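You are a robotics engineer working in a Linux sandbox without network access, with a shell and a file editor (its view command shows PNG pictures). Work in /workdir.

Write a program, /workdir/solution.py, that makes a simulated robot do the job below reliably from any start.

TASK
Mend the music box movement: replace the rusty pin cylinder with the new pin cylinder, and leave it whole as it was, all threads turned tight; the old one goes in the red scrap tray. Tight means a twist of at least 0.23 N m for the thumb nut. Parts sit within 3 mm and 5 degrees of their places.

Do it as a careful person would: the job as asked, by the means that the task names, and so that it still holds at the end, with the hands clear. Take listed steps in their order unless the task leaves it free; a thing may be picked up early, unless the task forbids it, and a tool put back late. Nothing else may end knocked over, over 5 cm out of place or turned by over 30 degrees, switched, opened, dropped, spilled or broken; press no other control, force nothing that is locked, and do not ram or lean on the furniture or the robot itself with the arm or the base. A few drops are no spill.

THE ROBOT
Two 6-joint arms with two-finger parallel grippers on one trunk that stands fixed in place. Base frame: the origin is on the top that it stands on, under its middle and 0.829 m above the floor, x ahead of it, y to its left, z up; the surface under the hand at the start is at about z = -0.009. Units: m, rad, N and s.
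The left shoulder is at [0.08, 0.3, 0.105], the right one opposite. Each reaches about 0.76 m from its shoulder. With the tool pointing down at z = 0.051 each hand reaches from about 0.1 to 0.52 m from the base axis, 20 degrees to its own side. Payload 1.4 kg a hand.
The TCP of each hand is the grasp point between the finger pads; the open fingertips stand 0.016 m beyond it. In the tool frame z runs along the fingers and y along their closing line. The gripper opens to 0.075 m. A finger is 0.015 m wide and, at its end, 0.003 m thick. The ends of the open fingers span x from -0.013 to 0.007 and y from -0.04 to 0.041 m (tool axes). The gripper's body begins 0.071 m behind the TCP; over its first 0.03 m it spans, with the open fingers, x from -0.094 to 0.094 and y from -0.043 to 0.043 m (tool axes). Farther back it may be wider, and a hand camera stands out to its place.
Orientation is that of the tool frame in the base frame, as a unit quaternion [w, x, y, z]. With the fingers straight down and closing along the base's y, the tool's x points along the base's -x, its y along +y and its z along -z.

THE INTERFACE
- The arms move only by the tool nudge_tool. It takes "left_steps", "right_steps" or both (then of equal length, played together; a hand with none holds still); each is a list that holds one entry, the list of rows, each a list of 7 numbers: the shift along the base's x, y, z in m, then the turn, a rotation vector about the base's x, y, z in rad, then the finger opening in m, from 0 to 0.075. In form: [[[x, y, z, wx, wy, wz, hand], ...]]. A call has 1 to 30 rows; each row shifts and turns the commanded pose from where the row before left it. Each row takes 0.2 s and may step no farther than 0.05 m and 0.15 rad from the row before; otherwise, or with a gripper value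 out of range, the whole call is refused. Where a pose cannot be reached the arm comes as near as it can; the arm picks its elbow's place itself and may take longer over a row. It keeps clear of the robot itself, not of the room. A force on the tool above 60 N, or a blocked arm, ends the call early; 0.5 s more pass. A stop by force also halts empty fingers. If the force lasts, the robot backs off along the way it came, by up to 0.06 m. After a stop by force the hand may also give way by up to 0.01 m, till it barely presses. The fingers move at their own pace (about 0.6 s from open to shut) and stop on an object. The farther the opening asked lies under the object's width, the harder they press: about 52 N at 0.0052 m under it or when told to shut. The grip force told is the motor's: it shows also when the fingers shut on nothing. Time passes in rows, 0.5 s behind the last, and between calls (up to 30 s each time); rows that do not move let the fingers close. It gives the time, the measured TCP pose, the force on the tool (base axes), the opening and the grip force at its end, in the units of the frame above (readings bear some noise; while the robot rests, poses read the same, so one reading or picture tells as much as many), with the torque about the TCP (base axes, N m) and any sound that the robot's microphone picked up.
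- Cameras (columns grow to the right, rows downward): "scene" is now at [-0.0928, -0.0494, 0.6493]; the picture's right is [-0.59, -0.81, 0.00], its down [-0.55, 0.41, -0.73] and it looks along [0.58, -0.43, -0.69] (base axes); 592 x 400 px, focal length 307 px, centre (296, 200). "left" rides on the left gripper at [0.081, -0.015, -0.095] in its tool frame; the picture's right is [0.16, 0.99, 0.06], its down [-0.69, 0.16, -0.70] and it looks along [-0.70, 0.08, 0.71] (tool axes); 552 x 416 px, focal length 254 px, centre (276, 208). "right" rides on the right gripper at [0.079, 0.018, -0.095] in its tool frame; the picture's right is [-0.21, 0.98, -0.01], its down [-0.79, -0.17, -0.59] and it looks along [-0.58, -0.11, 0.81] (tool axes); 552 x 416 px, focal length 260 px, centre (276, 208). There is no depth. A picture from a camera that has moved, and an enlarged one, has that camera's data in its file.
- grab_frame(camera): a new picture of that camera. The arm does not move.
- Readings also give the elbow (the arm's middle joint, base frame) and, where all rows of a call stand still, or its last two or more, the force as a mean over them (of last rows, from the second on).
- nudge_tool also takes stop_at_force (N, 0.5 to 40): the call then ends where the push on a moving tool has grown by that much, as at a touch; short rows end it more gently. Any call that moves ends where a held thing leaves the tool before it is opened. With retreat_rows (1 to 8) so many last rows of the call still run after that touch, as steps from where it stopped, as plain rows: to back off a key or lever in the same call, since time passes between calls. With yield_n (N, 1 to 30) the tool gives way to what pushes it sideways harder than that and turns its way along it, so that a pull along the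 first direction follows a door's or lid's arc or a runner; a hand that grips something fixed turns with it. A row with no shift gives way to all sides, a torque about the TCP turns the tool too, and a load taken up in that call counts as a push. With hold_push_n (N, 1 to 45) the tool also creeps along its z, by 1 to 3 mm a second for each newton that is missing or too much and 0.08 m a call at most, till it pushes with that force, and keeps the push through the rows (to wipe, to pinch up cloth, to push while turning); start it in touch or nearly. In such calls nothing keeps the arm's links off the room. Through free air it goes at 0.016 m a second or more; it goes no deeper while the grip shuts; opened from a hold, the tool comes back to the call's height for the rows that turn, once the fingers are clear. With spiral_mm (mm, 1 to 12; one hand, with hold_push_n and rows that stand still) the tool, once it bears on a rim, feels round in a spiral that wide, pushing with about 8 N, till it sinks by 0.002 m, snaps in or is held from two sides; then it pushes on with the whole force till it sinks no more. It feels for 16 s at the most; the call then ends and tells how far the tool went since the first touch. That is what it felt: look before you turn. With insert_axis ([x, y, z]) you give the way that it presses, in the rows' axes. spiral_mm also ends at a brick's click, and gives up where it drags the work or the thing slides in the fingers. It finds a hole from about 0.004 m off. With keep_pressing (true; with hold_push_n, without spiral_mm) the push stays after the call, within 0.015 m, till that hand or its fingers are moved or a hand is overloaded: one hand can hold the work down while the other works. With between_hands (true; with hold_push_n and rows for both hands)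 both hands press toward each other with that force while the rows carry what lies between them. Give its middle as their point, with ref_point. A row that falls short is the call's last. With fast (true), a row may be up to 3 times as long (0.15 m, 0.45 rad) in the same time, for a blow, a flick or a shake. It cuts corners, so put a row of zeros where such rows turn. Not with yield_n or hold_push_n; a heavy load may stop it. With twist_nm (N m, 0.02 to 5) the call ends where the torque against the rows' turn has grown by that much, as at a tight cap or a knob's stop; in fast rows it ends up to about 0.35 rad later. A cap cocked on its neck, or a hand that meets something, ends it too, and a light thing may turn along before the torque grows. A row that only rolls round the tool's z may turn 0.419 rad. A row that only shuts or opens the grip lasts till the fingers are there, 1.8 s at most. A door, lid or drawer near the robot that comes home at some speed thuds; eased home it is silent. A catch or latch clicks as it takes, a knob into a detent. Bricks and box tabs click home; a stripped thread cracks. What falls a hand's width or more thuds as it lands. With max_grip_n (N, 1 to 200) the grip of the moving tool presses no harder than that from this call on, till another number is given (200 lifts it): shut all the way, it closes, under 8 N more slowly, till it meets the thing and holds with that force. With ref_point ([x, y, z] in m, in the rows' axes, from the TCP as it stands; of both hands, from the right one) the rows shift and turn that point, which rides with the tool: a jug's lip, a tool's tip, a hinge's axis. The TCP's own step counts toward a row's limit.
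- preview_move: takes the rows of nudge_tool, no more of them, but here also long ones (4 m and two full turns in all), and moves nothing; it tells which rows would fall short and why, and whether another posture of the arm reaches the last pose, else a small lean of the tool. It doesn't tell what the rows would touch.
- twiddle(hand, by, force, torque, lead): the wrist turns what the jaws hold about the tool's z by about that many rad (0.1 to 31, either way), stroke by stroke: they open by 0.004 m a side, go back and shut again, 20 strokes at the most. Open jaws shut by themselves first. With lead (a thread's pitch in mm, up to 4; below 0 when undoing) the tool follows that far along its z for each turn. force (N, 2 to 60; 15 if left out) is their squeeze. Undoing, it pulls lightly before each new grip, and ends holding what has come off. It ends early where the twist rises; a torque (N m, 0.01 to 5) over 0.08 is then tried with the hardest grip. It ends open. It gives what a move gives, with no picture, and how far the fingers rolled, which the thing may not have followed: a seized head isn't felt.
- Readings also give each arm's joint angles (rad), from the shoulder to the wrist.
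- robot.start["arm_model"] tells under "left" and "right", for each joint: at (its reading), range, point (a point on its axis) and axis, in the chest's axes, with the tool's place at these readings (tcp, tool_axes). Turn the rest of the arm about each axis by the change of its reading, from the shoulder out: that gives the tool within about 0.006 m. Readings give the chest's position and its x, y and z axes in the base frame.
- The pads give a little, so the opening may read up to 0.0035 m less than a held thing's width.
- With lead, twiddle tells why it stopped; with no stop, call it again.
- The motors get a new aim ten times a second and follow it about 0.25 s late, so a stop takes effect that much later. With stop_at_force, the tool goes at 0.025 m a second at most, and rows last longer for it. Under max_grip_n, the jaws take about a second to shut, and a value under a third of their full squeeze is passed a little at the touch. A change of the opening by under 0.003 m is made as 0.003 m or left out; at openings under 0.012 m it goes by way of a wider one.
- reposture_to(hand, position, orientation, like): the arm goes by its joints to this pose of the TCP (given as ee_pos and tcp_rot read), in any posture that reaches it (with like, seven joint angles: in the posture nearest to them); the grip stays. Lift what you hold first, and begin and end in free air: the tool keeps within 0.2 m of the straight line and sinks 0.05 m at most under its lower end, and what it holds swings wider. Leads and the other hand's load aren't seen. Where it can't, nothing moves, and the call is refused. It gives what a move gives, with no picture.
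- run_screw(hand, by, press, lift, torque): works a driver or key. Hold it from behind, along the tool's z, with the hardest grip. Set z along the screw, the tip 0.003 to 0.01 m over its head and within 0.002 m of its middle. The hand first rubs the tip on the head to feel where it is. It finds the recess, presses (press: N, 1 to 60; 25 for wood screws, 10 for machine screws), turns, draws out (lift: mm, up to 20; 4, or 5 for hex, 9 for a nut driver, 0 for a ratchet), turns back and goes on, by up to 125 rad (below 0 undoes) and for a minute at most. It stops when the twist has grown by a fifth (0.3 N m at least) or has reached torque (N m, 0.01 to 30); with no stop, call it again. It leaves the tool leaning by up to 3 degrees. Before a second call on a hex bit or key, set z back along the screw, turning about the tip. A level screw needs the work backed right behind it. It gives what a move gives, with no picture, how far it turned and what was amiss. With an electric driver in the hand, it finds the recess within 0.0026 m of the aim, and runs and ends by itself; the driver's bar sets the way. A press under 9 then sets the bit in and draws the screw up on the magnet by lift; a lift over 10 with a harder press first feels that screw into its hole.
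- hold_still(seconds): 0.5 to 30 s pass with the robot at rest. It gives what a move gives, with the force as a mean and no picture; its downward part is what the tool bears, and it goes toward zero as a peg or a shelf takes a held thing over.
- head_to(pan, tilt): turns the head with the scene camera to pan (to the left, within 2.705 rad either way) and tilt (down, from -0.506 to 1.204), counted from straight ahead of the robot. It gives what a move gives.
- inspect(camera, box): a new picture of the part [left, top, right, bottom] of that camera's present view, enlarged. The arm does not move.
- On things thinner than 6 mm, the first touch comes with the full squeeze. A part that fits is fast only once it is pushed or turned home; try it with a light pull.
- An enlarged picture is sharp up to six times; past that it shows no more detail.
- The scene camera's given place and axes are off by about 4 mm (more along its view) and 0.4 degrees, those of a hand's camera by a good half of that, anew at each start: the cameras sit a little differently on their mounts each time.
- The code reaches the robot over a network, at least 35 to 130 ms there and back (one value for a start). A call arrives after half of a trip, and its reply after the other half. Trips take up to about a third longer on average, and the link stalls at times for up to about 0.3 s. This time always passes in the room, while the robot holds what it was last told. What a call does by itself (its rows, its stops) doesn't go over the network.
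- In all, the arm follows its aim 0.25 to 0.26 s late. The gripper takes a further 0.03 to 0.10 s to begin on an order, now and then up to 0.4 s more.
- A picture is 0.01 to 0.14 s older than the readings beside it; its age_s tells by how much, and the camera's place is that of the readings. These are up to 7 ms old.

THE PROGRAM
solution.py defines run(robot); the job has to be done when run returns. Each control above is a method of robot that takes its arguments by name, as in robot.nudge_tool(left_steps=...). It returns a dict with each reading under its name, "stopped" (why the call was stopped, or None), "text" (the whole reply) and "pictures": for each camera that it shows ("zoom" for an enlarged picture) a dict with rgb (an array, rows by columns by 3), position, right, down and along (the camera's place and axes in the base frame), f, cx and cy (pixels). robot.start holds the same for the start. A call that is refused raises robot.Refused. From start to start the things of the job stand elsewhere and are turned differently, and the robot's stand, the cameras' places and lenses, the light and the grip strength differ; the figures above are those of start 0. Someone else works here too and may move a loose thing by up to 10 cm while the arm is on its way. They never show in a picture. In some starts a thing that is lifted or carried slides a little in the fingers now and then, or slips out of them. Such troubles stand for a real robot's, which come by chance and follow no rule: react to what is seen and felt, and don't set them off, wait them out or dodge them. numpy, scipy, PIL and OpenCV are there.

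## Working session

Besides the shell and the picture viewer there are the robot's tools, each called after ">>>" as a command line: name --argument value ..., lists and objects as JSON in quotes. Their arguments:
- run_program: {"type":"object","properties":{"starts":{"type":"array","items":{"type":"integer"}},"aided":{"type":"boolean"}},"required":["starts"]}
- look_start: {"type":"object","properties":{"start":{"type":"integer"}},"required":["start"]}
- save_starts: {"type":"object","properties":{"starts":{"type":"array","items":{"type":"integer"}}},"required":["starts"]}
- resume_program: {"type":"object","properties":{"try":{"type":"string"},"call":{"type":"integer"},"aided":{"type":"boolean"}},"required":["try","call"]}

Start 0 reads:
time: 0.0
left_ee_pos: [0.3953, 0.2952, 0.1253]
left_tcp_rot: [-0.005, 0.0, 1.0, -0.003]
left_ft_force: [-0.8, 0.0, -0.6]
left_moment: [0.01, 0.0, 0.0]
left_opening: 0.0749
left_grip_force: 0.2
left_joint angles: [0.01, 0.431, 0.0, 1.3, 1.421, 1.564, 0.01]
left_elbow: [0.1898, 0.2992, 0.3449]
right_ee_pos: [0.3961, -0.2949, 0.1236]
right_tcp_rot: [-0.011, 0.0, 1.0, 0.004]
right_ft_force: [-0.1, 0.1, 0.4]
right_moment: [0.01, 0.0, -0.01]
right_opening: 0.0749
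right_grip_force: 0.0
right_joint angles: [0.009, 0.445, 0.0, 1.286, 1.429, 1.562, 0.01]
right_elbow: [0.194, -0.299, 0.3429]
chest position: [-0.0001, 0.0002, 0.1051]
chest axes: [[1.0, 0.0, 0.0], [0.0, 1.0, 0.0], [0.0, 0.0, 1.0]]
head pan, tilt: [-0.635, 0.759]
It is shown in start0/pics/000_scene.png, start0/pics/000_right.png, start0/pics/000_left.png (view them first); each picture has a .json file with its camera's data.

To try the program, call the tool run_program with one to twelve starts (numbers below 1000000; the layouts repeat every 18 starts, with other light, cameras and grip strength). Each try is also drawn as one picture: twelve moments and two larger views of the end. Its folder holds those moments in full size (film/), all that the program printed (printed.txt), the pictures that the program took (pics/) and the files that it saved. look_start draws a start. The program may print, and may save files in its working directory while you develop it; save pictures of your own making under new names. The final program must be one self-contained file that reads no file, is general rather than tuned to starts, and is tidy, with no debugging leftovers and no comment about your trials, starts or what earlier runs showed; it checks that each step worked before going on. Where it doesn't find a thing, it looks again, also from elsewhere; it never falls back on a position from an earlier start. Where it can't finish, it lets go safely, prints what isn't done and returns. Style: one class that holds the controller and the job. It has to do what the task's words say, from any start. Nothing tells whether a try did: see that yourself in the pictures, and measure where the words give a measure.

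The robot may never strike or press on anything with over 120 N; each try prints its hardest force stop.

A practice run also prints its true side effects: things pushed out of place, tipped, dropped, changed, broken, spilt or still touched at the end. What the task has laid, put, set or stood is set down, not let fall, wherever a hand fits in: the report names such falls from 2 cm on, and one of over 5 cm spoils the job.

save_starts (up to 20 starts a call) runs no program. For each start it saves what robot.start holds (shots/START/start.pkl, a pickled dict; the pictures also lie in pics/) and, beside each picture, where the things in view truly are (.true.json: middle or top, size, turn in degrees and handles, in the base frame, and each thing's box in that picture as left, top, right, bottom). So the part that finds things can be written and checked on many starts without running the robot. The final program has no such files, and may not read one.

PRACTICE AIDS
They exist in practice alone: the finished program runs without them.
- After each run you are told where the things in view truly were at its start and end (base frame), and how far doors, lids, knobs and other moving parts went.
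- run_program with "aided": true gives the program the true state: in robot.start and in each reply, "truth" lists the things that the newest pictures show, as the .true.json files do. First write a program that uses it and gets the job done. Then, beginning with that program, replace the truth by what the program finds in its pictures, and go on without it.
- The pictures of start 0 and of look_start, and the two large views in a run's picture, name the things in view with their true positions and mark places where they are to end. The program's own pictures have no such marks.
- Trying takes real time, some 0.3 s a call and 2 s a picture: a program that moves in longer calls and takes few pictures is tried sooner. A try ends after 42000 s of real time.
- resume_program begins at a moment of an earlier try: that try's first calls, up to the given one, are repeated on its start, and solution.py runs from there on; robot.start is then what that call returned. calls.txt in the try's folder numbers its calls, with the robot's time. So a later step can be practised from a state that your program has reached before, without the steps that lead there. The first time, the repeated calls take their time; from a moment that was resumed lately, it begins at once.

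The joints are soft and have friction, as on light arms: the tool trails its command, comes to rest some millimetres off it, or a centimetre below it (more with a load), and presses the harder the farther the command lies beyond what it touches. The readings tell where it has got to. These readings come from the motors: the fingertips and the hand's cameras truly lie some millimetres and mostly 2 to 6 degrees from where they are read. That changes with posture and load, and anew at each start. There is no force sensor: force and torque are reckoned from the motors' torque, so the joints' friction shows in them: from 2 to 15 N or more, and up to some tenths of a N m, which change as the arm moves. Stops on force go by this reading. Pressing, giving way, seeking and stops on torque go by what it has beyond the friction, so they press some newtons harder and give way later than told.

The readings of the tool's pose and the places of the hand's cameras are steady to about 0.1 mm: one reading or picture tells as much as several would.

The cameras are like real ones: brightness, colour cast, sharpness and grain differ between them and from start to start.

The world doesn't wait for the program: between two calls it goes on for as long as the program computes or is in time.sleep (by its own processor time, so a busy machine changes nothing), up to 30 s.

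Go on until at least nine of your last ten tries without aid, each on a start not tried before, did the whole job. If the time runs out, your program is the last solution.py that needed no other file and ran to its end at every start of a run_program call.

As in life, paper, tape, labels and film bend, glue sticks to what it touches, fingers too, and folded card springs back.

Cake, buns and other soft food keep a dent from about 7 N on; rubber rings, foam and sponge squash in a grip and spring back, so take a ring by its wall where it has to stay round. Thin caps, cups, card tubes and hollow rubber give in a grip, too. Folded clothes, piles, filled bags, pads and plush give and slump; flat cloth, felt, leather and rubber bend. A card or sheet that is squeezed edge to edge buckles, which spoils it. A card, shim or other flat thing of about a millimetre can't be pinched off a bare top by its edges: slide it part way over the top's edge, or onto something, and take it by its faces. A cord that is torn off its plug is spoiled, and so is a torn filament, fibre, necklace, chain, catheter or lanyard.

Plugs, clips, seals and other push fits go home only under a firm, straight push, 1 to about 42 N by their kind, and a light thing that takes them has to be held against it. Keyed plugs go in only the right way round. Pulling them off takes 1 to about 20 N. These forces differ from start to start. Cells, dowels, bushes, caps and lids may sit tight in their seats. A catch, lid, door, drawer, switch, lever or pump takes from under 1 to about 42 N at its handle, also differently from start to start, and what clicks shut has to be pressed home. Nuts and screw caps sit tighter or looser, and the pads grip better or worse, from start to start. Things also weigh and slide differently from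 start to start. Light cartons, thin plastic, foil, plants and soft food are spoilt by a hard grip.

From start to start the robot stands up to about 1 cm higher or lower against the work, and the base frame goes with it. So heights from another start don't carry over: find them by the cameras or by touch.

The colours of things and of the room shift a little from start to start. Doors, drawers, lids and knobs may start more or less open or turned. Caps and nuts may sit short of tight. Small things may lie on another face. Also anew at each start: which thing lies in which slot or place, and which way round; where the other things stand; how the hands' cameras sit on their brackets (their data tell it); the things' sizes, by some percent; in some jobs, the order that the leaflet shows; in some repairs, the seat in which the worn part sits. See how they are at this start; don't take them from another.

```bash
cd /workdir; ls -laR . | head -50; cat start0/pics/*.json; nproc; free -g; python3 -c "import cv2, numpy, scipy; print(cv2.__version__, numpy.__version__, scipy.__version__)"
```

```text
.:
total 16
drwxr-xr-x  4 agent agent 4096 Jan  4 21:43 .
drwxr-xr-x 22 root  root  4096 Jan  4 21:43 ..
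drwxr-xr-x  2 agent agent 4096 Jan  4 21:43 pics
drwxr-xr-x  3 agent agent 4096 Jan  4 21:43 start0

./pics:
total 8
drwxr-xr-x 2 agent agent 4096 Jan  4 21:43 .
drwxr-xr-x 4 agent agent 4096 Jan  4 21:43 ..

./start0:
total 12
drwxr-xr-x 3 agent agent 4096 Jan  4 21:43 .
drwxr-xr-x 4 agent agent 4096 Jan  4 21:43 ..
drwxr-xr-x 2 agent agent 4096 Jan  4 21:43 pics

./start0/pics:
total 1176
drwxr-xr-x 2 agent agent   4096 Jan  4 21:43 .
drwxr-xr-x 3 agent agent   4096 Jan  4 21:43 ..
-rw-r--r-- 1 agent agent    197 Jan  1  1970 000_left.json
-rw-r--r-- 1 agent agent 359014 Jan  1  1970 000_left.png
-rw-r--r-- 1 agent agent    198 Jan  1  1970 000_right.json
-rw-r--r-- 1 agent agent 370770 Jan  1  1970 000_right.png
-rw-r--r-- 1 agent agent    201 Jan  1  1970 000_scene.json
-rw-r--r-- 1 agent agent 448412 Jan  1  1970 000_scene.png
{"position": [0.3167, 0.2794, 0.2201], "right": [-0.1613, 0.9849, -0.0626], "down": [0.7012, 0.159, 0.695], "along": [0.6944, 0.0682, -0.7163], "f": 254.5, "cx": 276.0, "cy": 208.0, "age_s": 0.095}{"position": [0.3204, -0.2772, 0.2201], "right": [0.2095, 0.9778, 0.0143], "down": [0.801, -0.1799, 0.571], "along": [0.5609, -0.1082, -0.8208], "f": 259.7, "cx": 276.0, "cy": 208.0, "age_s": 0.092}{"position": [-0.0928, -0.0494, 0.6493], "right": [-0.5928, -0.8053, 0.0], "down": [-0.5546, 0.4082, -0.7251], "along": [0.5839, -0.4298, -0.6886], "f": 306.7, "cx": 296.0, "cy": 200.0, "age_s": 0.078}2
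               total        used        free      shared  buff/cache   available
Mem:               3           0           3           0           0           3
Swap:              0           0           0
4.12.0 2.3.5 1.16.1
```

View /workdir/start0/pics/000_scene.png

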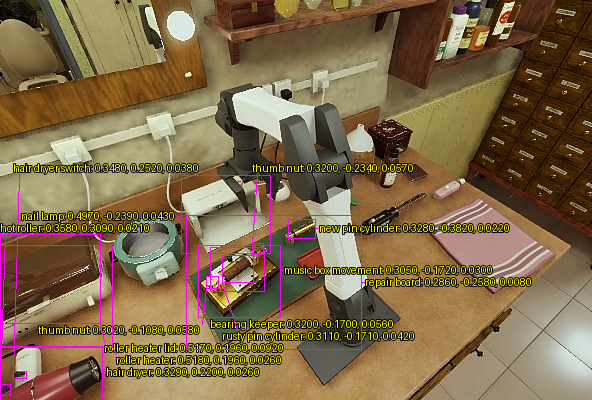

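View /workdir/start0/pics/000_right.png

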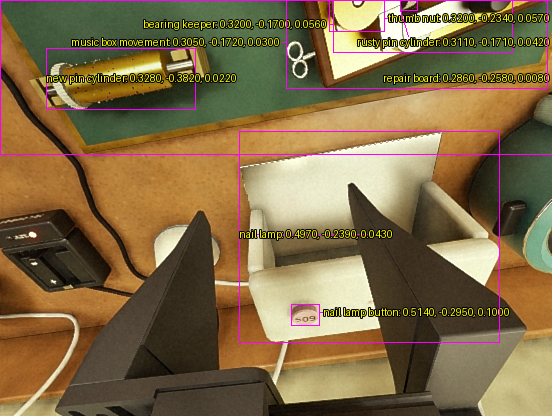

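View /workdir/start0/pics/000_left.png

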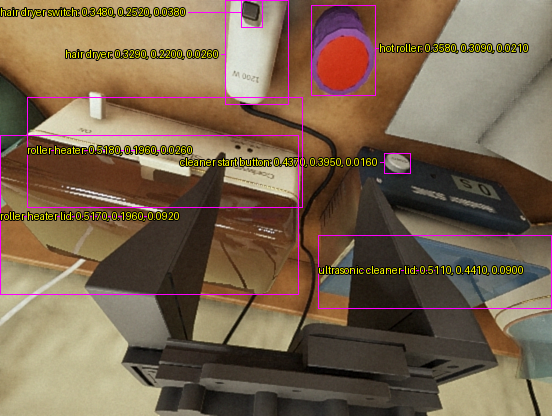

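>>> save_starts --starts '[0,1,2,3,4,5,6,7,8,9,10,11,12,13,14,15,16,17]'

```text
shots/0: start.pkl, pics/000_scene.true.json, pics/000_right.true.json, pics/000_left.true.json
start 1: the simulator could not run this start; take another
shots/2: start.pkl, pics/000_scene.true.json, pics/000_right.true.json, pics/000_left.true.json
shots/3: start.pkl, pics/000_scene.true.json, pics/000_right.true.json, pics/000_left.true.json
shots/4: start.pkl, pics/000_scene.true.json, pics/000_right.true.json, pics/000_left.true.json
shots/5: start.pkl, pics/000_scene.true.json, pics/000_right.true.json, pics/000_left.true.json
shots/6: start.pkl, pics/000_scene.true.json, pics/000_right.true.json, pics/000_left.true.json
shots/7: start.pkl, pics/000_scene.true.json, pics/000_right.true.json, pics/000_left.true.json
shots/8: start.pkl, pics/000_scene.true.json, pics/000_right.true.json, pics/000_left.true.json
shots/9: start.pkl, pics/000_scene.true.json, pics/000_right.true.json, pics/000_left.true.json
shots/10: start.pkl, pics/000_scene.true.json, pics/000_right.true.json, pics/000_left.true.json
shots/11: start.pkl, pics/000_scene.true.json, pics/000_right.true.json, pics/000_left.true.json
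shots/12: start.pkl, pics/000_scene.true.json, pics/000_right.true.json, pics/000_left.true.json
shots/13: start.pkl, pics/000_scene.true.json, pics/000_right.true.json, pics/000_left.true.json
shots/14: start.pkl, pics/000_scene.true.json, pics/000_right.true.json, pics/000_left.true.json
shots/15: start.pkl, pics/000_scene.true.json, pics/000_right.true.json, pics/000_left.true.json
shots/16: start.pkl, pics/000_scene.true.json, pics/000_right.true.json, pics/000_left.true.json
shots/17: start.pkl, pics/000_scene.true.json, pics/000_right.true.json, pics/000_left.true.json
```

>>> look_start --start 1

```text
start 1: the simulator could not run this start; take another
```

```bash
cd /workdir; cat shots/0/pics/000_scene.true.json; echo; python3 -c "
import pickle
d=pickle.load(open('shots/0/start.pkl','rb'))
for k,v in d.items():
    if k!='pictures': print(k, v)
print({k:{a:(b if a!='rgb' else b.shape) for a,b in v.items()} for k,v in d['pictures'].items()})
"; ls shots/0/pics
```

```text
{"time_s": 0.0, "things": [{"name": "new pin cylinder", "centre": [0.328, -0.382, 0.022], "size": [0.102, 0.027, 0.027], "yaw": -93.0, "tilt": 0, "foot_top_z": [0.008, 0.035], "box": [288, 219, 315, 238]}, {"name": "bearing keeper", "centre": [0.32, -0.17, 0.056], "size": [0.147, 0.04, 0.02], "yaw": -82.0, "tilt": 0, "foot_top_z": [0.046, 0.066], "box": [210, 247, 264, 291]}, {"name": "thumb nut", "centre": [0.302, -0.108, 0.058], "size": [0.024, 0.024, 0.013], "yaw": 149.0, "tilt": 0, "foot_top_z": [0.052, 0.065], "box": [206, 276, 218, 288]}, {"name": "thumb nut", "centre": [0.32, -0.234, 0.057], "size": [0.024, 0.024, 0.013], "yaw": -82.0, "tilt": 0, "foot_top_z": [0.051, 0.063], "box": [252, 243, 263, 254]}, {"name": "rusty pin cylinder", "centre": [0.311, -0.171, 0.042], "size":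 [0.102, 0.027, 0.027], "yaw": -82.0, "tilt": 0, "foot_top_z": [0.028, 0.055], "box": [222, 255, 253, 282]}, {"name": "hair dryer switch", "centre": [0.348, 0.252, 0.038], "handles": [[0.346, 0.252, 0.044]], "moves": "turns", "axis": [0.05, 1.0, 0.0], "pivot": [0.353, 0.252, 0.027], "now": -0.0, "shut_open": [0.0, 50.0], "box": [13, 371, 26, 378]}, {"name": "hot roller", "centre": [0.358, 0.309, 0.021], "size": [0.036, 0.036, 0.06], "yaw": 87.0, "tilt": 0, "foot_top_z": [-0.009, 0.051], "box": [0, 384, 10, 395]}, {"name": "nail lamp button", "centre": [0.514, -0.295, 0.1], "handles": [[0.514, -0.295, 0.103]], "moves": "slides", "axis": [0.0, 0.0, -1.0], "now": -0.0, "shut_open": [0.0, 0.003]}, {"name": "hair dryer", "centre": [0.329, 0.22, 0.026], "size": [0.16, 0.163, 0.076], "yaw": -93.0, "tilt": 3, "foot_top_z": [-0.015, 0.068], "box": [0, 346, 102, 400]}, {"name": "cleaner start button", "centre": [0.437, 0.395, 0.016], "handles": [[0.434, 0.395, 0.016]], "moves": "slides", "axis": [1.0, -0.05, 0.0], "now": -0.0, "shut_open": [0.0, 0.003]}, {"name": "nail lamp", "centre": [0.497, -0.239, 0.043], "size": [0.19, 0.14, 0.105], "yaw": -93.0, "tilt": 0, "foot_top_z": [-0.009, 0.096], "box": [181, 175, 270, 253]}, {"name": "roller heater lid", "centre": [0.517, 0.196, 0.092], "handles": [[0.449, 0.199, 0.065]], "moves": "turns", "axis": [0.05, 1.0, 0.0], "pivot": [0.578, 0.193, 0.062], "now": -0.0, "shut_open": [0.0, 95.0], "box": [0, 234, 100, 323]}, {"name": "repair board", "centre": [0.286, -0.258, 0.008], "size": [0.388, 0.204, 0.035], "yaw": -93.0, "tilt": 0, "foot_top_z": [-0.009, 0.026], "box": [186, 215, 361, 349]}, {"name": "music box movement", "centre": [0.305, -0.172, 0.03], "size": [0.165, 0.102, 0.064], "yaw": -82.0, "tilt": 0, "foot_top_z": [-0.002, 0.062],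 "box": [198, 245, 280, 317]}, {"name": "ultrasonic cleaner lid", "centre": [0.511, 0.441, 0.09], "handles": [[0.452, 0.444, 0.09]], "moves": "turns", "axis": [0.05, 1.0, 0.0], "pivot": [0.57, 0.439, 0.087], "now": -0.0, "shut_open": [0.0, 100.0]}, {"name": "roller heater", "centre": [0.518, 0.196, 0.026], "size": [0.23, 0.12, 0.07], "yaw": -93.0, "tilt": 0, "foot_top_z": [-0.009, 0.061], "box": [0, 245, 112, 347]}]}
stopped None
text time: 0.0
left_ee_pos: [0.3953, 0.2952, 0.1253]
left_tcp_rot: [-0.005, 0.0, 1.0, -0.003]
left_ft_force: [-0.8, 0.0, -0.6]
left_moment: [0.01, 0.0, 0.0]
left_opening: 0.0749
left_grip_force: 0.2
left_joint angles: [0.01, 0.431, 0.0, 1.3, 1.421, 1.564, 0.01]
left_elbow: [0.1898, 0.2992, 0.3449]
right_ee_pos: [0.3961, -0.2949, 0.1236]
right_tcp_rot: [-0.011, 0.0, 1.0, 0.004]
right_ft_force: [-0.1, 0.1, 0.4]
right_moment: [0.01, 0.0, -0.01]
right_opening: 0.0749
right_grip_force: 0.0
right_joint angles: [0.009, 0.445, 0.0, 1.286, 1.429, 1.562, 0.01]
right_elbow: [0.194, -0.299, 0.3429]
chest position: [-0.0001, 0.0002, 0.1051]
chest axes: [[1.0, 0.0, 0.0], [0.0, 1.0, 0.0], [0.0, 0.0, 1.0]]
head pan, tilt: [-0.635, 0.759]
time 0.0
left_ee_pos [0.3953, 0.2952, 0.1253]
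left_tcp_rot [-0.005, 0.0, 1.0, -0.003]
left_ft_force [-0.8, 0.0, -0.6]
left_moment [0.01, 0.0, 0.0]
left_opening 0.0749
left_grip_force 0.2
left_joint angles [0.01, 0.431, 0.0, 1.3, 1.421, 1.564, 0.01]
left_elbow [0.1898, 0.2992, 0.3449]
right_ee_pos [0.3961, -0.2949, 0.1236]
right_tcp_rot [-0.011, 0.0, 1.0, 0.004]
right_ft_force [-0.1, 0.1, 0.4]
right_moment [0.01, 0.0, -0.01]
right_opening 0.0749
right_grip_force 0.0
right_joint angles [0.009, 0.445, 0.0, 1.286, 1.429, 1.562, 0.01]
right_elbow [0.194, -0.299, 0.3429]
chest position [-0.0001, 0.0002, 0.1051]
chest axes [[1.0, 0.0, 0.0], [0.0, 1.0, 0.0], [0.0, 0.0, 1.0]]
head pan, tilt [-0.635, 0.759]
arm_model {'left': {'at': [0.00977, 0.43162, 0.00017, 1.29957, 1.42087, 1.56434, 0.00977], 'range': [[-2.58309, 3.01942], [-1.53589, 2.05949], [0.0, 0.0], [0.03491, 3.05433], [-1.53589, 1.53589], [0.03491, 3.10669], [-2.05949, 2.05949]], 'point': [[0.06, 0.3, -0.0409], [0.08, 0.2998, 0.0], [0.08, 0.2998, 0.0], [0.1904, 0.2987, 0.2398], [0.4419, 0.2962, 0.2599], [0.4806, 0.2959, 0.1855], [0.4407, 0.296, 0.1506]], 'axis': [[0.0, 0.0, -1.0], [0.0098, 1.0, 0.0], [0.0, 0.0, 0.0], [0.0098, 1.0, 0.0], [0.0098, 1.0, 0.0], [0.9999, -0.0098, -0.0105], [0.0106, 0.0063, 0.9999]], 'slides': [False, False, False, False, False, False, False], 'tcp': [0.3953, 0.2952, 0.0201], 'tool_axes': [[-0.9999, 0.0, 0.0106], [-0.0001, 1.0, -0.0063], [-0.0106, -0.0063, -0.9999]]}, 'right': {'at': [0.00925, 0.44558, 0.0, 1.28718, 1.4296, 1.56207, 0.00977], 'range': [[-2.58309, 3.01942], [-1.53589, 2.05949], [0.0, 0.0], [0.03491, 3.05433], [-1.53589, 1.53589], [0.03491, 3.10669], [-2.05949, 2.05949]], 'point': [[0.06, -0.3, -0.0409], [0.08, -0.2998, 0.0], [0.08, -0.2998, 0.0], [0.1938, -0.2987, 0.2383], [0.4452, -0.2964, 0.258], [0.4832, -0.2961, 0.1831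], [0.443, -0.2961, 0.1487]], 'axis': [[0.0, 0.0, 1.0], [-0.0093, 1.0, 0.0], [0.0, 0.0, 0.0], [-0.0093, 1.0, 0.0], [-0.0093, 1.0, 0.0], [-0.9997, -0.0093, 0.0208], [-0.0209, 0.0086, -0.9997]], 'slides': [False, False, False, False, False, False, False], 'tcp': [0.3962, -0.295, 0.0186], 'tool_axes': [[-0.9998, 0.0005, 0.0209], [0.0007, 1.0, 0.0086], [-0.0209, 0.0086, -0.9997]]}}
{'scene': {'position': array([-0.0928, -0.0494,  0.6493]), 'right': array([-0.5928, -0.8053,  0.    ]), 'down': array([-0.5546,  0.4082, -0.7251]), 'along': array([ 0.5839, -0.4298, -0.6886]), 'f': 306.7, 'cx': 296.0, 'cy': 200.0, 'age_s': 0.078, 'rgb': (400, 592, 3)}, 'right': {'position': array([ 0.3204, -0.2772,  0.2201]), 'right': array([0.2095, 0.9778, 0.0143]), 'down': array([ 0.801 , -0.1799,  0.571 ]), 'along': array([ 0.5609, -0.1082, -0.8208]), 'f': 259.7, 'cx': 276.0, 'cy': 208.0, 'age_s': 0.092, 'rgb': (416, 552, 3)}, 'left': {'position': array([0.3167, 0.2794, 0.2201]), 'right': array([-0.1613,  0.9849, -0.0626]), 'down': array([0.7012, 0.159 , 0.695 ]), 'along': array([ 0.6944,  0.0682, -0.7163]), 'f': 254.5, 'cx': 276.0, 'cy': 208.0, 'age_s': 0.095, 'rgb': (416, 552, 3)}}
000_left.json
000_left.png
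000_left.true.json
000_right.json
000_right.png
000_right.true.json
000_scene.json
000_scene.png
000_scene.true.json
```

```bash
cd /workdir; mkdir -p tools; cat > tools/summ.py <<'E'
import json,glob,pickle,os
from PIL import Image
ims=[]
for s in sorted(map(int,os.listdir('shots'))):
    if not os.path.exists(f'shots/{s}/start.pkl'): continue
    d=pickle.load(open(f'shots/{s}/start.pkl','rb'))
    t=json.load(open(f'shots/{s}/pics/000_scene.true.json'))['things']
    print('start',s,d['head pan, tilt'],d['left_ee_pos'],d['right_ee_pos'])
    for x in t:
        if any(k in x['name'] for k in ['cylinder','keeper','nut','board','movement','tray']): print('   ',x['name'],x['centre'],x.get('size'),x.get('yaw'),x.get('tilt'),x.get('foot_top_z'))
    ims.append(d['pictures']['scene']['rgb'])
import numpy as np
for k in range(0,len(ims),6):
    a=ims[k:k+6]
    while len(a)<6:a.append(a[0]*0)
    Image.fromarray(np.vstack([np.hstack(a[i:i+2]) for i in (0,2,4)])).save(f'pics/m{k//6}.png')
E
python3 tools/summ.py
```

```text
start 0 [-0.635, 0.759] [0.3953, 0.2952, 0.1253] [0.3961, -0.2949, 0.1236]
    new pin cylinder [0.328, -0.382, 0.022] [0.102, 0.027, 0.027] -93.0 0 [0.008, 0.035]
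    bearing keeper [0.32, -0.17, 0.056] [0.147, 0.04, 0.02] -82.0 0 [0.046, 0.066]
    thumb nut [0.302, -0.108, 0.058] [0.024, 0.024, 0.013] 149.0 0 [0.052, 0.065]
    thumb nut [0.32, -0.234, 0.057] [0.024, 0.024, 0.013] -82.0 0 [0.051, 0.063]
    rusty pin cylinder [0.311, -0.171, 0.042] [0.102, 0.027, 0.027] -82.0 0 [0.028, 0.055]
    repair board [0.286, -0.258, 0.008] [0.388, 0.204, 0.035] -93.0 0 [-0.009, 0.026]
    music box movement [0.305, -0.172, 0.03] [0.165, 0.102, 0.064] -82.0 0 [-0.002, 0.062]
start 2 [-0.478, 1.075] [0.3969, 0.295, 0.1263] [0.3978, -0.2955, 0.1239]
    new pin cylinder [0.383, -0.37, 0.021] [0.1, 0.027, 0.027] -86.0 0 [0.008, 0.035]
    bearing keeper [0.35, -0.187, 0.055] [0.145, 0.039, 0.02] -99.0 0 [0.045, 0.065]
    thumb nut [0.351, -0.123, 0.056] [0.024, 0.024, 0.012] -99.0 0 [0.05, 0.062]
    thumb nut [0.331, -0.248, 0.057] [0.024, 0.024, 0.012] 146.0 0 [0.051, 0.063]
    rusty pin cylinder [0.341, -0.185, 0.042] [0.1, 0.027, 0.027] -99.0 0 [0.028, 0.055]Traceback (most recent call last):
  File "/workdir/tools/summ.py", line 10, in <module>
    if any(k in x['name'] for k in ['cylinder','keeper','nut','board','movement','tray']): print('   ',x['name'],x['centre'],x.get('size'),x.get('yaw'),x.get('tilt'),x.get('foot_top_z'))
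                                                                                                                 ~^^^^^^^^^^
KeyError: 'centre'
```

```bash
cd /workdir; sed -i "s/x\['centre'\],/x.get('centre',x),/" tools/summ.py; python3 tools/summ.py
```

```text
start 0 [-0.635, 0.759] [0.3953, 0.2952, 0.1253] [0.3961, -0.2949, 0.1236]
    new pin cylinder [0.328, -0.382, 0.022] [0.102, 0.027, 0.027] -93.0 0 [0.008, 0.035]
    bearing keeper [0.32, -0.17, 0.056] [0.147, 0.04, 0.02] -82.0 0 [0.046, 0.066]
    thumb nut [0.302, -0.108, 0.058] [0.024, 0.024, 0.013] 149.0 0 [0.052, 0.065]
    thumb nut [0.32, -0.234, 0.057] [0.024, 0.024, 0.013] -82.0 0 [0.051, 0.063]
    rusty pin cylinder [0.311, -0.171, 0.042] [0.102, 0.027, 0.027] -82.0 0 [0.028, 0.055]
    repair board [0.286, -0.258, 0.008] [0.388, 0.204, 0.035] -93.0 0 [-0.009, 0.026]
    music box movement [0.305, -0.172, 0.03] [0.165, 0.102, 0.064] -82.0 0 [-0.002, 0.062]
start 2 [-0.478, 1.075] [0.3969, 0.295, 0.1263] [0.3978, -0.2955, 0.1239]
    new pin cylinder [0.383, -0.37, 0.021] [0.1, 0.027, 0.027] -86.0 0 [0.008, 0.035]
    bearing keeper [0.35, -0.187, 0.055] [0.145, 0.039, 0.02] -99.0 0 [0.045, 0.065]
    thumb nut [0.351, -0.123, 0.056] [0.024, 0.024, 0.012] -99.0 0 [0.05, 0.062]
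    thumb nut [0.331, -0.248, 0.057] [0.024, 0.024, 0.012] 146.0 0 [0.051, 0.063]
    rusty pin cylinder [0.341, -0.185, 0.042] [0.1, 0.027, 0.027] -99.0 0 [0.028, 0.055]
    red scrap tray {'name': 'red scrap tray', 'top': [0.287, -0.375, 0.002], 'size': [0.138, 0.066], 'yaw': -86.0} [0.138, 0.066] -86.0 None None
    repair board [0.326, -0.254, 0.008] [0.383, 0.201, 0.034] -86.0 0 [-0.009, 0.025]
    music box movement [0.335, -0.184, 0.03] [0.163, 0.1, 0.063] -99.0 0 [-0.001, 0.062]
start 3 [-0.613, 0.876] [0.3988, 0.2951, 0.1163] [0.3969, -0.295, 0.1235]
    new pin cylinder [0.395, -0.289, 0.03] [0.103, 0.027, 0.027] -86.0 0 [0.016, 0.044]
    bearing keeper [0.383, -0.084, 0.065] [0.149, 0.04, 0.021] -86.0 0 [0.054, 0.075]
    thumb nut [0.37, -0.02, 0.067] [0.024, 0.024, 0.013] -105.0 0 [0.06, 0.073]
    thumb nut [0.379, -0.149, 0.067] [0.024, 0.024, 0.013] 113.0 0 [0.061, 0.073]
    rusty pin cylinder [0.374, -0.084, 0.051] [0.103, 0.027, 0.027] -86.0 0 [0.037, 0.064]
    red scrap tray {'name': 'red scrap tray', 'top': [0.298, -0.292, 0.011], 'size': [0.122, 0.069], 'yaw': -86.0} [0.122, 0.069] -86.0 None None
    red scrap tray [0.298, -0.292, 0.015] [0.129, 0.079, 0.016] -86.0 0 [0.007, 0.023]
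    repair board [0.338, -0.17, 0.017] [0.391, 0.205, 0.035] -86.0 0 [-0.001, 0.034]
start 4 [-0.037, 0.792] [0.3964, 0.2954, 0.1279] [0.3966, -0.2951, 0.1238]
    new pin cylinder [0.395, -0.307, 0.025] [0.1, 0.026, 0.026] -82.0 0 [0.012, 0.038]
    bearing keeper [0.369, -0.109, 0.059] [0.144, 0.039, 0.02] -82.0 0 [0.048, 0.069]
    thumb nut [0.351, -0.048, 0.061] [0.024, 0.024, 0.012] 93.0 0 [0.055, 0.067]
    thumb nut [0.369, -0.172, 0.059] [0.024, 0.024, 0.012] -82.0 0 [0.053, 0.066]
    rusty pin cylinder [0.36, -0.11, 0.045] [0.1, 0.026, 0.026] -82.0 0 [0.032, 0.058]
    red scrap tray {'name': 'red scrap tray', 'top': [0.301, -0.317, 0.006], 'size': [0.125, 0.067], 'yaw': -82.0} [0.125, 0.067] -82.0 None None
    red scrap tray [0.301, -0.317, 0.01] [0.133, 0.076, 0.015] -82.0 0 [0.002, 0.017]
    repair board [0.331, -0.196, 0.012] [0.379, 0.199, 0.034] -82.0 0 [-0.005, 0.029]
start 5 [-0.288, 1.082] [0.3965, 0.2943, 0.121] [0.3968, -0.2945, 0.124]
    new pin cylinder [0.366, -0.299, 0.025] [0.102, 0.027, 0.027] -92.0 0 [0.012, 0.039]
    bearing keeper [0.388, -0.102, 0.06] [0.148, 0.04, 0.02] -89.0 0 [0.049, 0.07]
    thumb nut [0.378, -0.038, 0.062] [0.024, 0.024, 0.013] -40.0 0 [0.055, 0.068]
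    thumb nut [0.38, -0.166, 0.06] [0.024, 0.024, 0.013] -89.0 0 [0.054, 0.067]
    rusty pin cylinder [0.379, -0.102, 0.046] [0.102, 0.027, 0.027] -89.0 0 [0.032, 0.059]
    red scrap tray {'name': 'red scrap tray', 'top': [0.269, -0.292, 0.006], 'size': [0.14, 0.07], 'yaw': -92.0} [0.14, 0.07] -92.0 None None
    red scrap tray [0.269, -0.292, 0.01] [0.149, 0.079, 0.016] -92.0 0 [0.002, 0.018]
    repair board [0.323, -0.176, 0.012] [0.389, 0.204, 0.035] -92.0 0 [-0.006, 0.029]
start 6 [-0.609, 1.098] [0.3862, 0.2218, 0.1269] [0.3953, -0.2949, 0.1243]
    new pin cylinder [0.306, -0.371, 0.024] [0.097, 0.026, 0.026] -101.0 0 [0.011, 0.037]
    bearing keeper [0.357, -0.177, 0.056] [0.14, 0.038, 0.019] -97.0 0 [0.047, 0.066]
    thumb nut [0.356, -0.115, 0.058] [0.023, 0.023, 0.012] 25.0 0 [0.052, 0.064]
    thumb nut [0.341, -0.236, 0.058] [0.023, 0.023, 0.012] -151.0 0 [0.052, 0.064]
    rusty pin cylinder [0.349, -0.176, 0.043] [0.097, 0.026, 0.026] -97.0 0 [0.03, 0.056]
    red scrap tray {'name': 'red scrap tray', 'top': [0.216, -0.351, 0.006], 'size': [0.14, 0.064], 'yaw': -101.0} [0.14, 0.064] -101.0 None None
    music box movement [0.344, -0.175, 0.032] [0.157, 0.097, 0.061] -97.0 0 [0.002, 0.062]
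    repair board [0.283, -0.249, 0.011] [0.369, 0.194, 0.033] -101.0 0 [-0.006, 0.028]
start 7 [-0.524, 1.021] [0.3959, 0.296, 0.1211] [0.3966, -0.2954, 0.1241]
    new pin cylinder [0.335, -0.4, 0.03] [0.1, 0.026, 0.026] -92.0 0 [0.017, 0.043]
    bearing keeper [0.343, -0.2, 0.064] [0.145, 0.039, 0.02] -92.0 0 [0.054, 0.074]
    thumb nut [0.336, -0.137, 0.065] [0.024, 0.024, 0.012] -171.0 0 [0.059, 0.072]
    thumb nut [0.333, -0.263, 0.065] [0.024, 0.024, 0.012] -92.0 0 [0.058, 0.071]
    rusty pin cylinder [0.334, -0.2, 0.05] [0.1, 0.026, 0.026] -92.0 0 [0.037, 0.063]
    music box movement [0.329, -0.2, 0.039] [0.162, 0.1, 0.063] -92.0 0 [0.007, 0.07]
    repair board [0.291, -0.28, 0.017] [0.381, 0.2, 0.034] -92.0 0 [0.0, 0.034]
start 8 [-0.688, 0.805] [0.3967, 0.2949, 0.1321] [0.3975, -0.2956, 0.1238]
    new pin cylinder [0.423, -0.278, 0.027] [0.1, 0.027, 0.027] -76.0 0 [0.014, 0.04]
    bearing keeper [0.387, -0.098, 0.061] [0.145, 0.039, 0.02] -77.0 0 [0.051, 0.071]
    thumb nut [0.364, -0.039, 0.064] [0.024, 0.024, 0.012] 22.0 0 [0.058, 0.07]
    thumb nut [0.392, -0.162, 0.064] [0.024, 0.024, 0.012] -101.0 0 [0.057, 0.07]
    rusty pin cylinder [0.378, -0.1, 0.047] [0.1, 0.027, 0.027] -77.0 0 [0.034, 0.06]
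    red scrap tray {'name': 'red scrap tray', 'top': [0.33, -0.299, 0.008], 'size': [0.127, 0.061], 'yaw': -76.0} [0.127, 0.061] -76.0 None None
    red scrap tray [0.33, -0.299, 0.012] [0.135, 0.069, 0.015] -76.0 0 [0.004, 0.019]
    repair board [0.348, -0.174, 0.014] [0.382, 0.201, 0.034] -76.0 0 [-0.003, 0.031]
    music box movement [0.373, -0.101, 0.036] [0.163, 0.1, 0.063] -77.0 0 [0.004, 0.067]
start 9 [-0.255, 0.99] [0.3962, 0.2952, 0.1209] [0.3968, -0.2955, 0.1238]
    new pin cylinder [0.381, -0.374, 0.026] [0.101, 0.027, 0.027] -86.0 0 [0.013, 0.039]
    bearing keeper [0.369, -0.173, 0.06] [0.146, 0.039, 0.02] -86.0 0 [0.05, 0.07]
    thumb nut [0.356, -0.111, 0.063] [0.024, 0.024, 0.012] -55.0 0 [0.056, 0.069]
    thumb nut [0.364, -0.237, 0.062] [0.024, 0.024, 0.012] 139.0 0 [0.056, 0.068]
    rusty pin cylinder [0.36, -0.174, 0.046] [0.101, 0.027, 0.027] -86.0 0 [0.033, 0.059]
    red scrap tray {'name': 'red scrap tray', 'top': [0.285, -0.378, 0.007], 'size': [0.127, 0.065], 'yaw': -86.0} [0.127, 0.065] -86.0 None None
    repair board [0.324, -0.258, 0.013] [0.383, 0.201, 0.034] -86.0 0 [-0.005, 0.03]
    music box movement [0.355, -0.174, 0.034] [0.163, 0.101, 0.063] -86.0 0 [0.003, 0.066]
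start 10 [-0.693, 0.86] [0.3963, 0.2959, 0.1313] [0.3968, -0.2953, 0.1239]
    new pin cylinder [0.391, -0.331, 0.03] [0.104, 0.027, 0.027] -83.0 0 [0.016, 0.044]
    bearing keeper [0.377, -0.137, 0.065] [0.15, 0.041, 0.021] -77.0 0 [0.055, 0.076]
    thumb nut [0.354, -0.076, 0.068] [0.025, 0.025, 0.013] 161.0 0 [0.061, 0.074]
    thumb nut [0.382, -0.203, 0.066] [0.025, 0.025, 0.013] -77.0 0 [0.06, 0.073]
    rusty pin cylinder [0.368, -0.139, 0.051] [0.104, 0.027, 0.027] -77.0 0 [0.037, 0.065]
    red scrap tray {'name': 'red scrap tray', 'top': [0.292, -0.341, 0.011], 'size': [0.122, 0.062], 'yaw': -83.0} [0.122, 0.062] -83.0 None None
    repair board [0.326, -0.215, 0.016] [0.396, 0.208, 0.036] -83.0 0 [-0.001, 0.034]
    red scrap tray [0.292, -0.341, 0.015] [0.13, 0.07, 0.017] -83.0 0 [0.007, 0.024]
    music box movement [0.363, -0.141, 0.039] [0.168, 0.104, 0.065] -77.0 0 [0.007, 0.072]
start 11 [-0.536, 0.834] [0.3957, 0.295, 0.121] [0.3963, -0.2954, 0.1239]
    new pin cylinder [0.389, -0.275, 0.014] [0.097, 0.026, 0.026] -177.0 4 [-0.001, 0.029]
    bearing keeper [0.381, -0.091, 0.057] [0.141, 0.038, 0.019] -95.0 0 [0.048, 0.067]
    thumb nut [0.378, -0.029, 0.059] [0.023, 0.023, 0.012] 129.0 0 [0.053, 0.065]
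    thumb nut [0.366, -0.151, 0.058] [0.023, 0.023, 0.012] -95.0 0 [0.052, 0.064]
    rusty pin cylinder [0.372, -0.09, 0.044] [0.097, 0.026, 0.026] -95.0 0 [0.031, 0.057]
    red scrap tray {'name': 'red scrap tray', 'top': [0.277, -0.292, 0.007], 'size': [0.132, 0.067], 'yaw': -91.0} [0.132, 0.067] -91.0 None None
    red scrap tray [0.277, -0.292, 0.011] [0.14, 0.076, 0.017] -91.0 0 [0.003, 0.019]
    repair board [0.324, -0.18, 0.012] [0.37, 0.194, 0.033] -91.0 0 [-0.005, 0.028]
start 12 [-0.485, 0.716] [0.3976, 0.2947, 0.11] [0.3961, -0.2948, 0.1242]
    new pin cylinder [0.343, -0.371, 0.029] [0.101, 0.027, 0.027] -95.0 0 [0.015, 0.042]
    bearing keeper [0.375, -0.146, 0.063] [0.146, 0.039, 0.02] -99.0 0 [0.053, 0.073]
    thumb nut [0.376, -0.082, 0.064] [0.024, 0.024, 0.013] -99.0 0 [0.057, 0.07]
    thumb nut [0.357, -0.207, 0.065] [0.024, 0.024, 0.013] -14.0 0 [0.059, 0.071]
    rusty pin cylinder [0.366, -0.145, 0.049] [0.101, 0.027, 0.027] -99.0 0 [0.035, 0.062]
    red scrap tray {'name': 'red scrap tray', 'top': [0.247, -0.359, 0.009], 'size': [0.135, 0.07], 'yaw': -95.0} [0.135, 0.07] -95.0 None None
    repair board [0.306, -0.246, 0.015] [0.385, 0.202, 0.035] -95.0 0 [-0.002, 0.033]
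    music box movement [0.361, -0.144, 0.037] [0.164, 0.101, 0.063] -99.0 0 [0.006, 0.069]
    red scrap tray [0.247, -0.359, 0.013] [0.143, 0.079, 0.015] -95.0 0 [0.006, 0.021]
start 13 [-0.963, 1.058] [0.3879, 0.2188, 0.1281] [0.3945, -0.2952, 0.1252]
    new pin cylinder [0.299, -0.428, 0.024] [0.097, 0.026, 0.026] -97.0 0 [0.011, 0.036]
    bearing keeper [0.326, -0.235, 0.056] [0.141, 0.038, 0.019] -97.0 0 [0.047, 0.066]
    thumb nut [0.325, -0.173, 0.057] [0.023, 0.023, 0.012] -97.0 0 [0.051, 0.063]
    thumb nut [0.31, -0.294, 0.058] [0.023, 0.023, 0.012] 51.0 0 [0.052, 0.065]
    rusty pin cylinder [0.317, -0.234, 0.043] [0.097, 0.026, 0.026] -97.0 0 [0.03, 0.056]
    music box movement [0.312, -0.233, 0.032] [0.157, 0.097, 0.061] -97.0 0 [0.001, 0.062]
    repair board [0.268, -0.307, 0.011] [0.37, 0.194, 0.033] -97.0 0 [-0.006, 0.027]
start 14 [-0.29, 0.744] [0.3959, 0.2955, 0.1201] [0.3965, -0.2949, 0.1237]
    new pin cylinder [0.392, -0.378, 0.032] [0.104, 0.028, 0.028] -86.0 0 [0.018, 0.045]
    bearing keeper [0.388, -0.157, 0.067] [0.151, 0.041, 0.021] -88.0 0 [0.056, 0.077]
    thumb nut [0.377, -0.092, 0.068] [0.025, 0.025, 0.013] -175.0 0 [0.062, 0.075]
    thumb nut [0.381, -0.223, 0.068] [0.025, 0.025, 0.013] -88.0 0 [0.061, 0.074]
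    rusty pin cylinder [0.379, -0.157, 0.052] [0.104, 0.028, 0.028] -88.0 0 [0.039, 0.066]
    red scrap tray {'name': 'red scrap tray', 'top': [0.292, -0.381, 0.012], 'size': [0.133, 0.063], 'yaw': -86.0} [0.133, 0.063] -86.0 None None
    repair board [0.334, -0.257, 0.018] [0.398, 0.209, 0.036] -86.0 0 [0.0, 0.036]
    music box movement [0.374, -0.157, 0.04] [0.169, 0.104, 0.065] -88.0 0 [0.008, 0.073]
    red scrap tray [0.292, -0.381, 0.016] [0.141, 0.071, 0.017] -86.0 0 [0.008, 0.025]
start 15 [-0.688, 0.929] [0.3962, 0.2952, 0.135] [0.3977, -0.2952, 0.1237]
    new pin cylinder [0.41, -0.32, 0.031] [0.102, 0.027, 0.027] -79.0 0 [0.017, 0.044]
    bearing keeper [0.365, -0.144, 0.065] [0.148, 0.04, 0.02] -76.0 0 [0.055, 0.076]
    thumb nut [0.341, -0.084, 0.068] [0.024, 0.024, 0.013] 107.0 0 [0.061, 0.074]
    thumb nut [0.371, -0.209, 0.066] [0.024, 0.024, 0.013] -76.0 0 [0.06, 0.073]
    rusty pin cylinder [0.356, -0.146, 0.051] [0.102, 0.027, 0.027] -76.0 0 [0.038, 0.065]
    red scrap tray {'name': 'red scrap tray', 'top': [0.314, -0.336, 0.012], 'size': [0.133, 0.066], 'yaw': -79.0} [0.133, 0.066] -79.0 None None
    red scrap tray [0.314, -0.336, 0.016] [0.142, 0.075, 0.017] -79.0 0 [0.008, 0.024]
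    repair board [0.338, -0.21, 0.017] [0.39, 0.205, 0.035] -79.0 0 [0.0, 0.035]
    music box movement [0.351, -0.147, 0.04] [0.166, 0.102, 0.064] -76.0 0 [0.008, 0.072]
start 16 [-0.195, 1.016] [0.3981, 0.2954, 0.1158] [0.395, -0.2951, 0.1248]
    new pin cylinder [0.42, -0.215, 0.025] [0.098, 0.026, 0.026] -79.0 0 [0.012, 0.038]
    bearing keeper [0.387, -0.003, 0.058] [0.142, 0.038, 0.02] -86.0 0 [0.048, 0.068]
    thumb nut [0.373, 0.057, 0.06] [0.023, 0.023, 0.012] -60.0 0 [0.054, 0.066]
    thumb nut [0.383, -0.065, 0.059] [0.023, 0.023, 0.012] 19.0 0 [0.053, 0.065]
    rusty pin cylinder [0.378, -0.004, 0.045] [0.098, 0.026, 0.026] -86.0 0 [0.032, 0.058]
    red scrap tray {'name': 'red scrap tray', 'top': [0.328, -0.23, 0.007], 'size': [0.126, 0.068], 'yaw': -79.0} [0.126, 0.068] -79.0 None None
    red scrap tray [0.328, -0.23, 0.01] [0.134, 0.078, 0.015] -79.0 0 [0.003, 0.018]
start 17 [-0.485, 0.88] [0.3971, 0.2948, 0.1173] [0.3959, -0.2948, 0.1241]
    new pin cylinder [0.39, -0.334, 0.024] [0.102, 0.027, 0.027] -83.0 0 [0.011, 0.038]
    bearing keeper [0.364, -0.156, 0.059] [0.147, 0.04, 0.02] -96.0 0 [0.048, 0.069]
    thumb nut [0.362, -0.091, 0.06] [0.024, 0.024, 0.013] -97.0 0 [0.054, 0.067]
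    thumb nut [0.348, -0.218, 0.059] [0.024, 0.024, 0.013] -96.0 0 [0.053, 0.066]
    rusty pin cylinder [0.355, -0.155, 0.045] [0.102, 0.027, 0.027] -96.0 0 [0.031, 0.058]
    red scrap tray {'name': 'red scrap tray', 'top': [0.294, -0.343, 0.005], 'size': [0.135, 0.069], 'yaw': -83.0} [0.135, 0.069] -83.0 None None
    repair board [0.328, -0.22, 0.011] [0.387, 0.203, 0.035] -83.0 0 [-0.006, 0.028]
    red scrap tray [0.294, -0.343, 0.009] [0.143, 0.078, 0.015] -83.0 0 [0.001, 0.016]
    music box movement [0.35, -0.154, 0.033] [0.164, 0.102, 0.064] -96.0 0 [0.001, 0.065]
```

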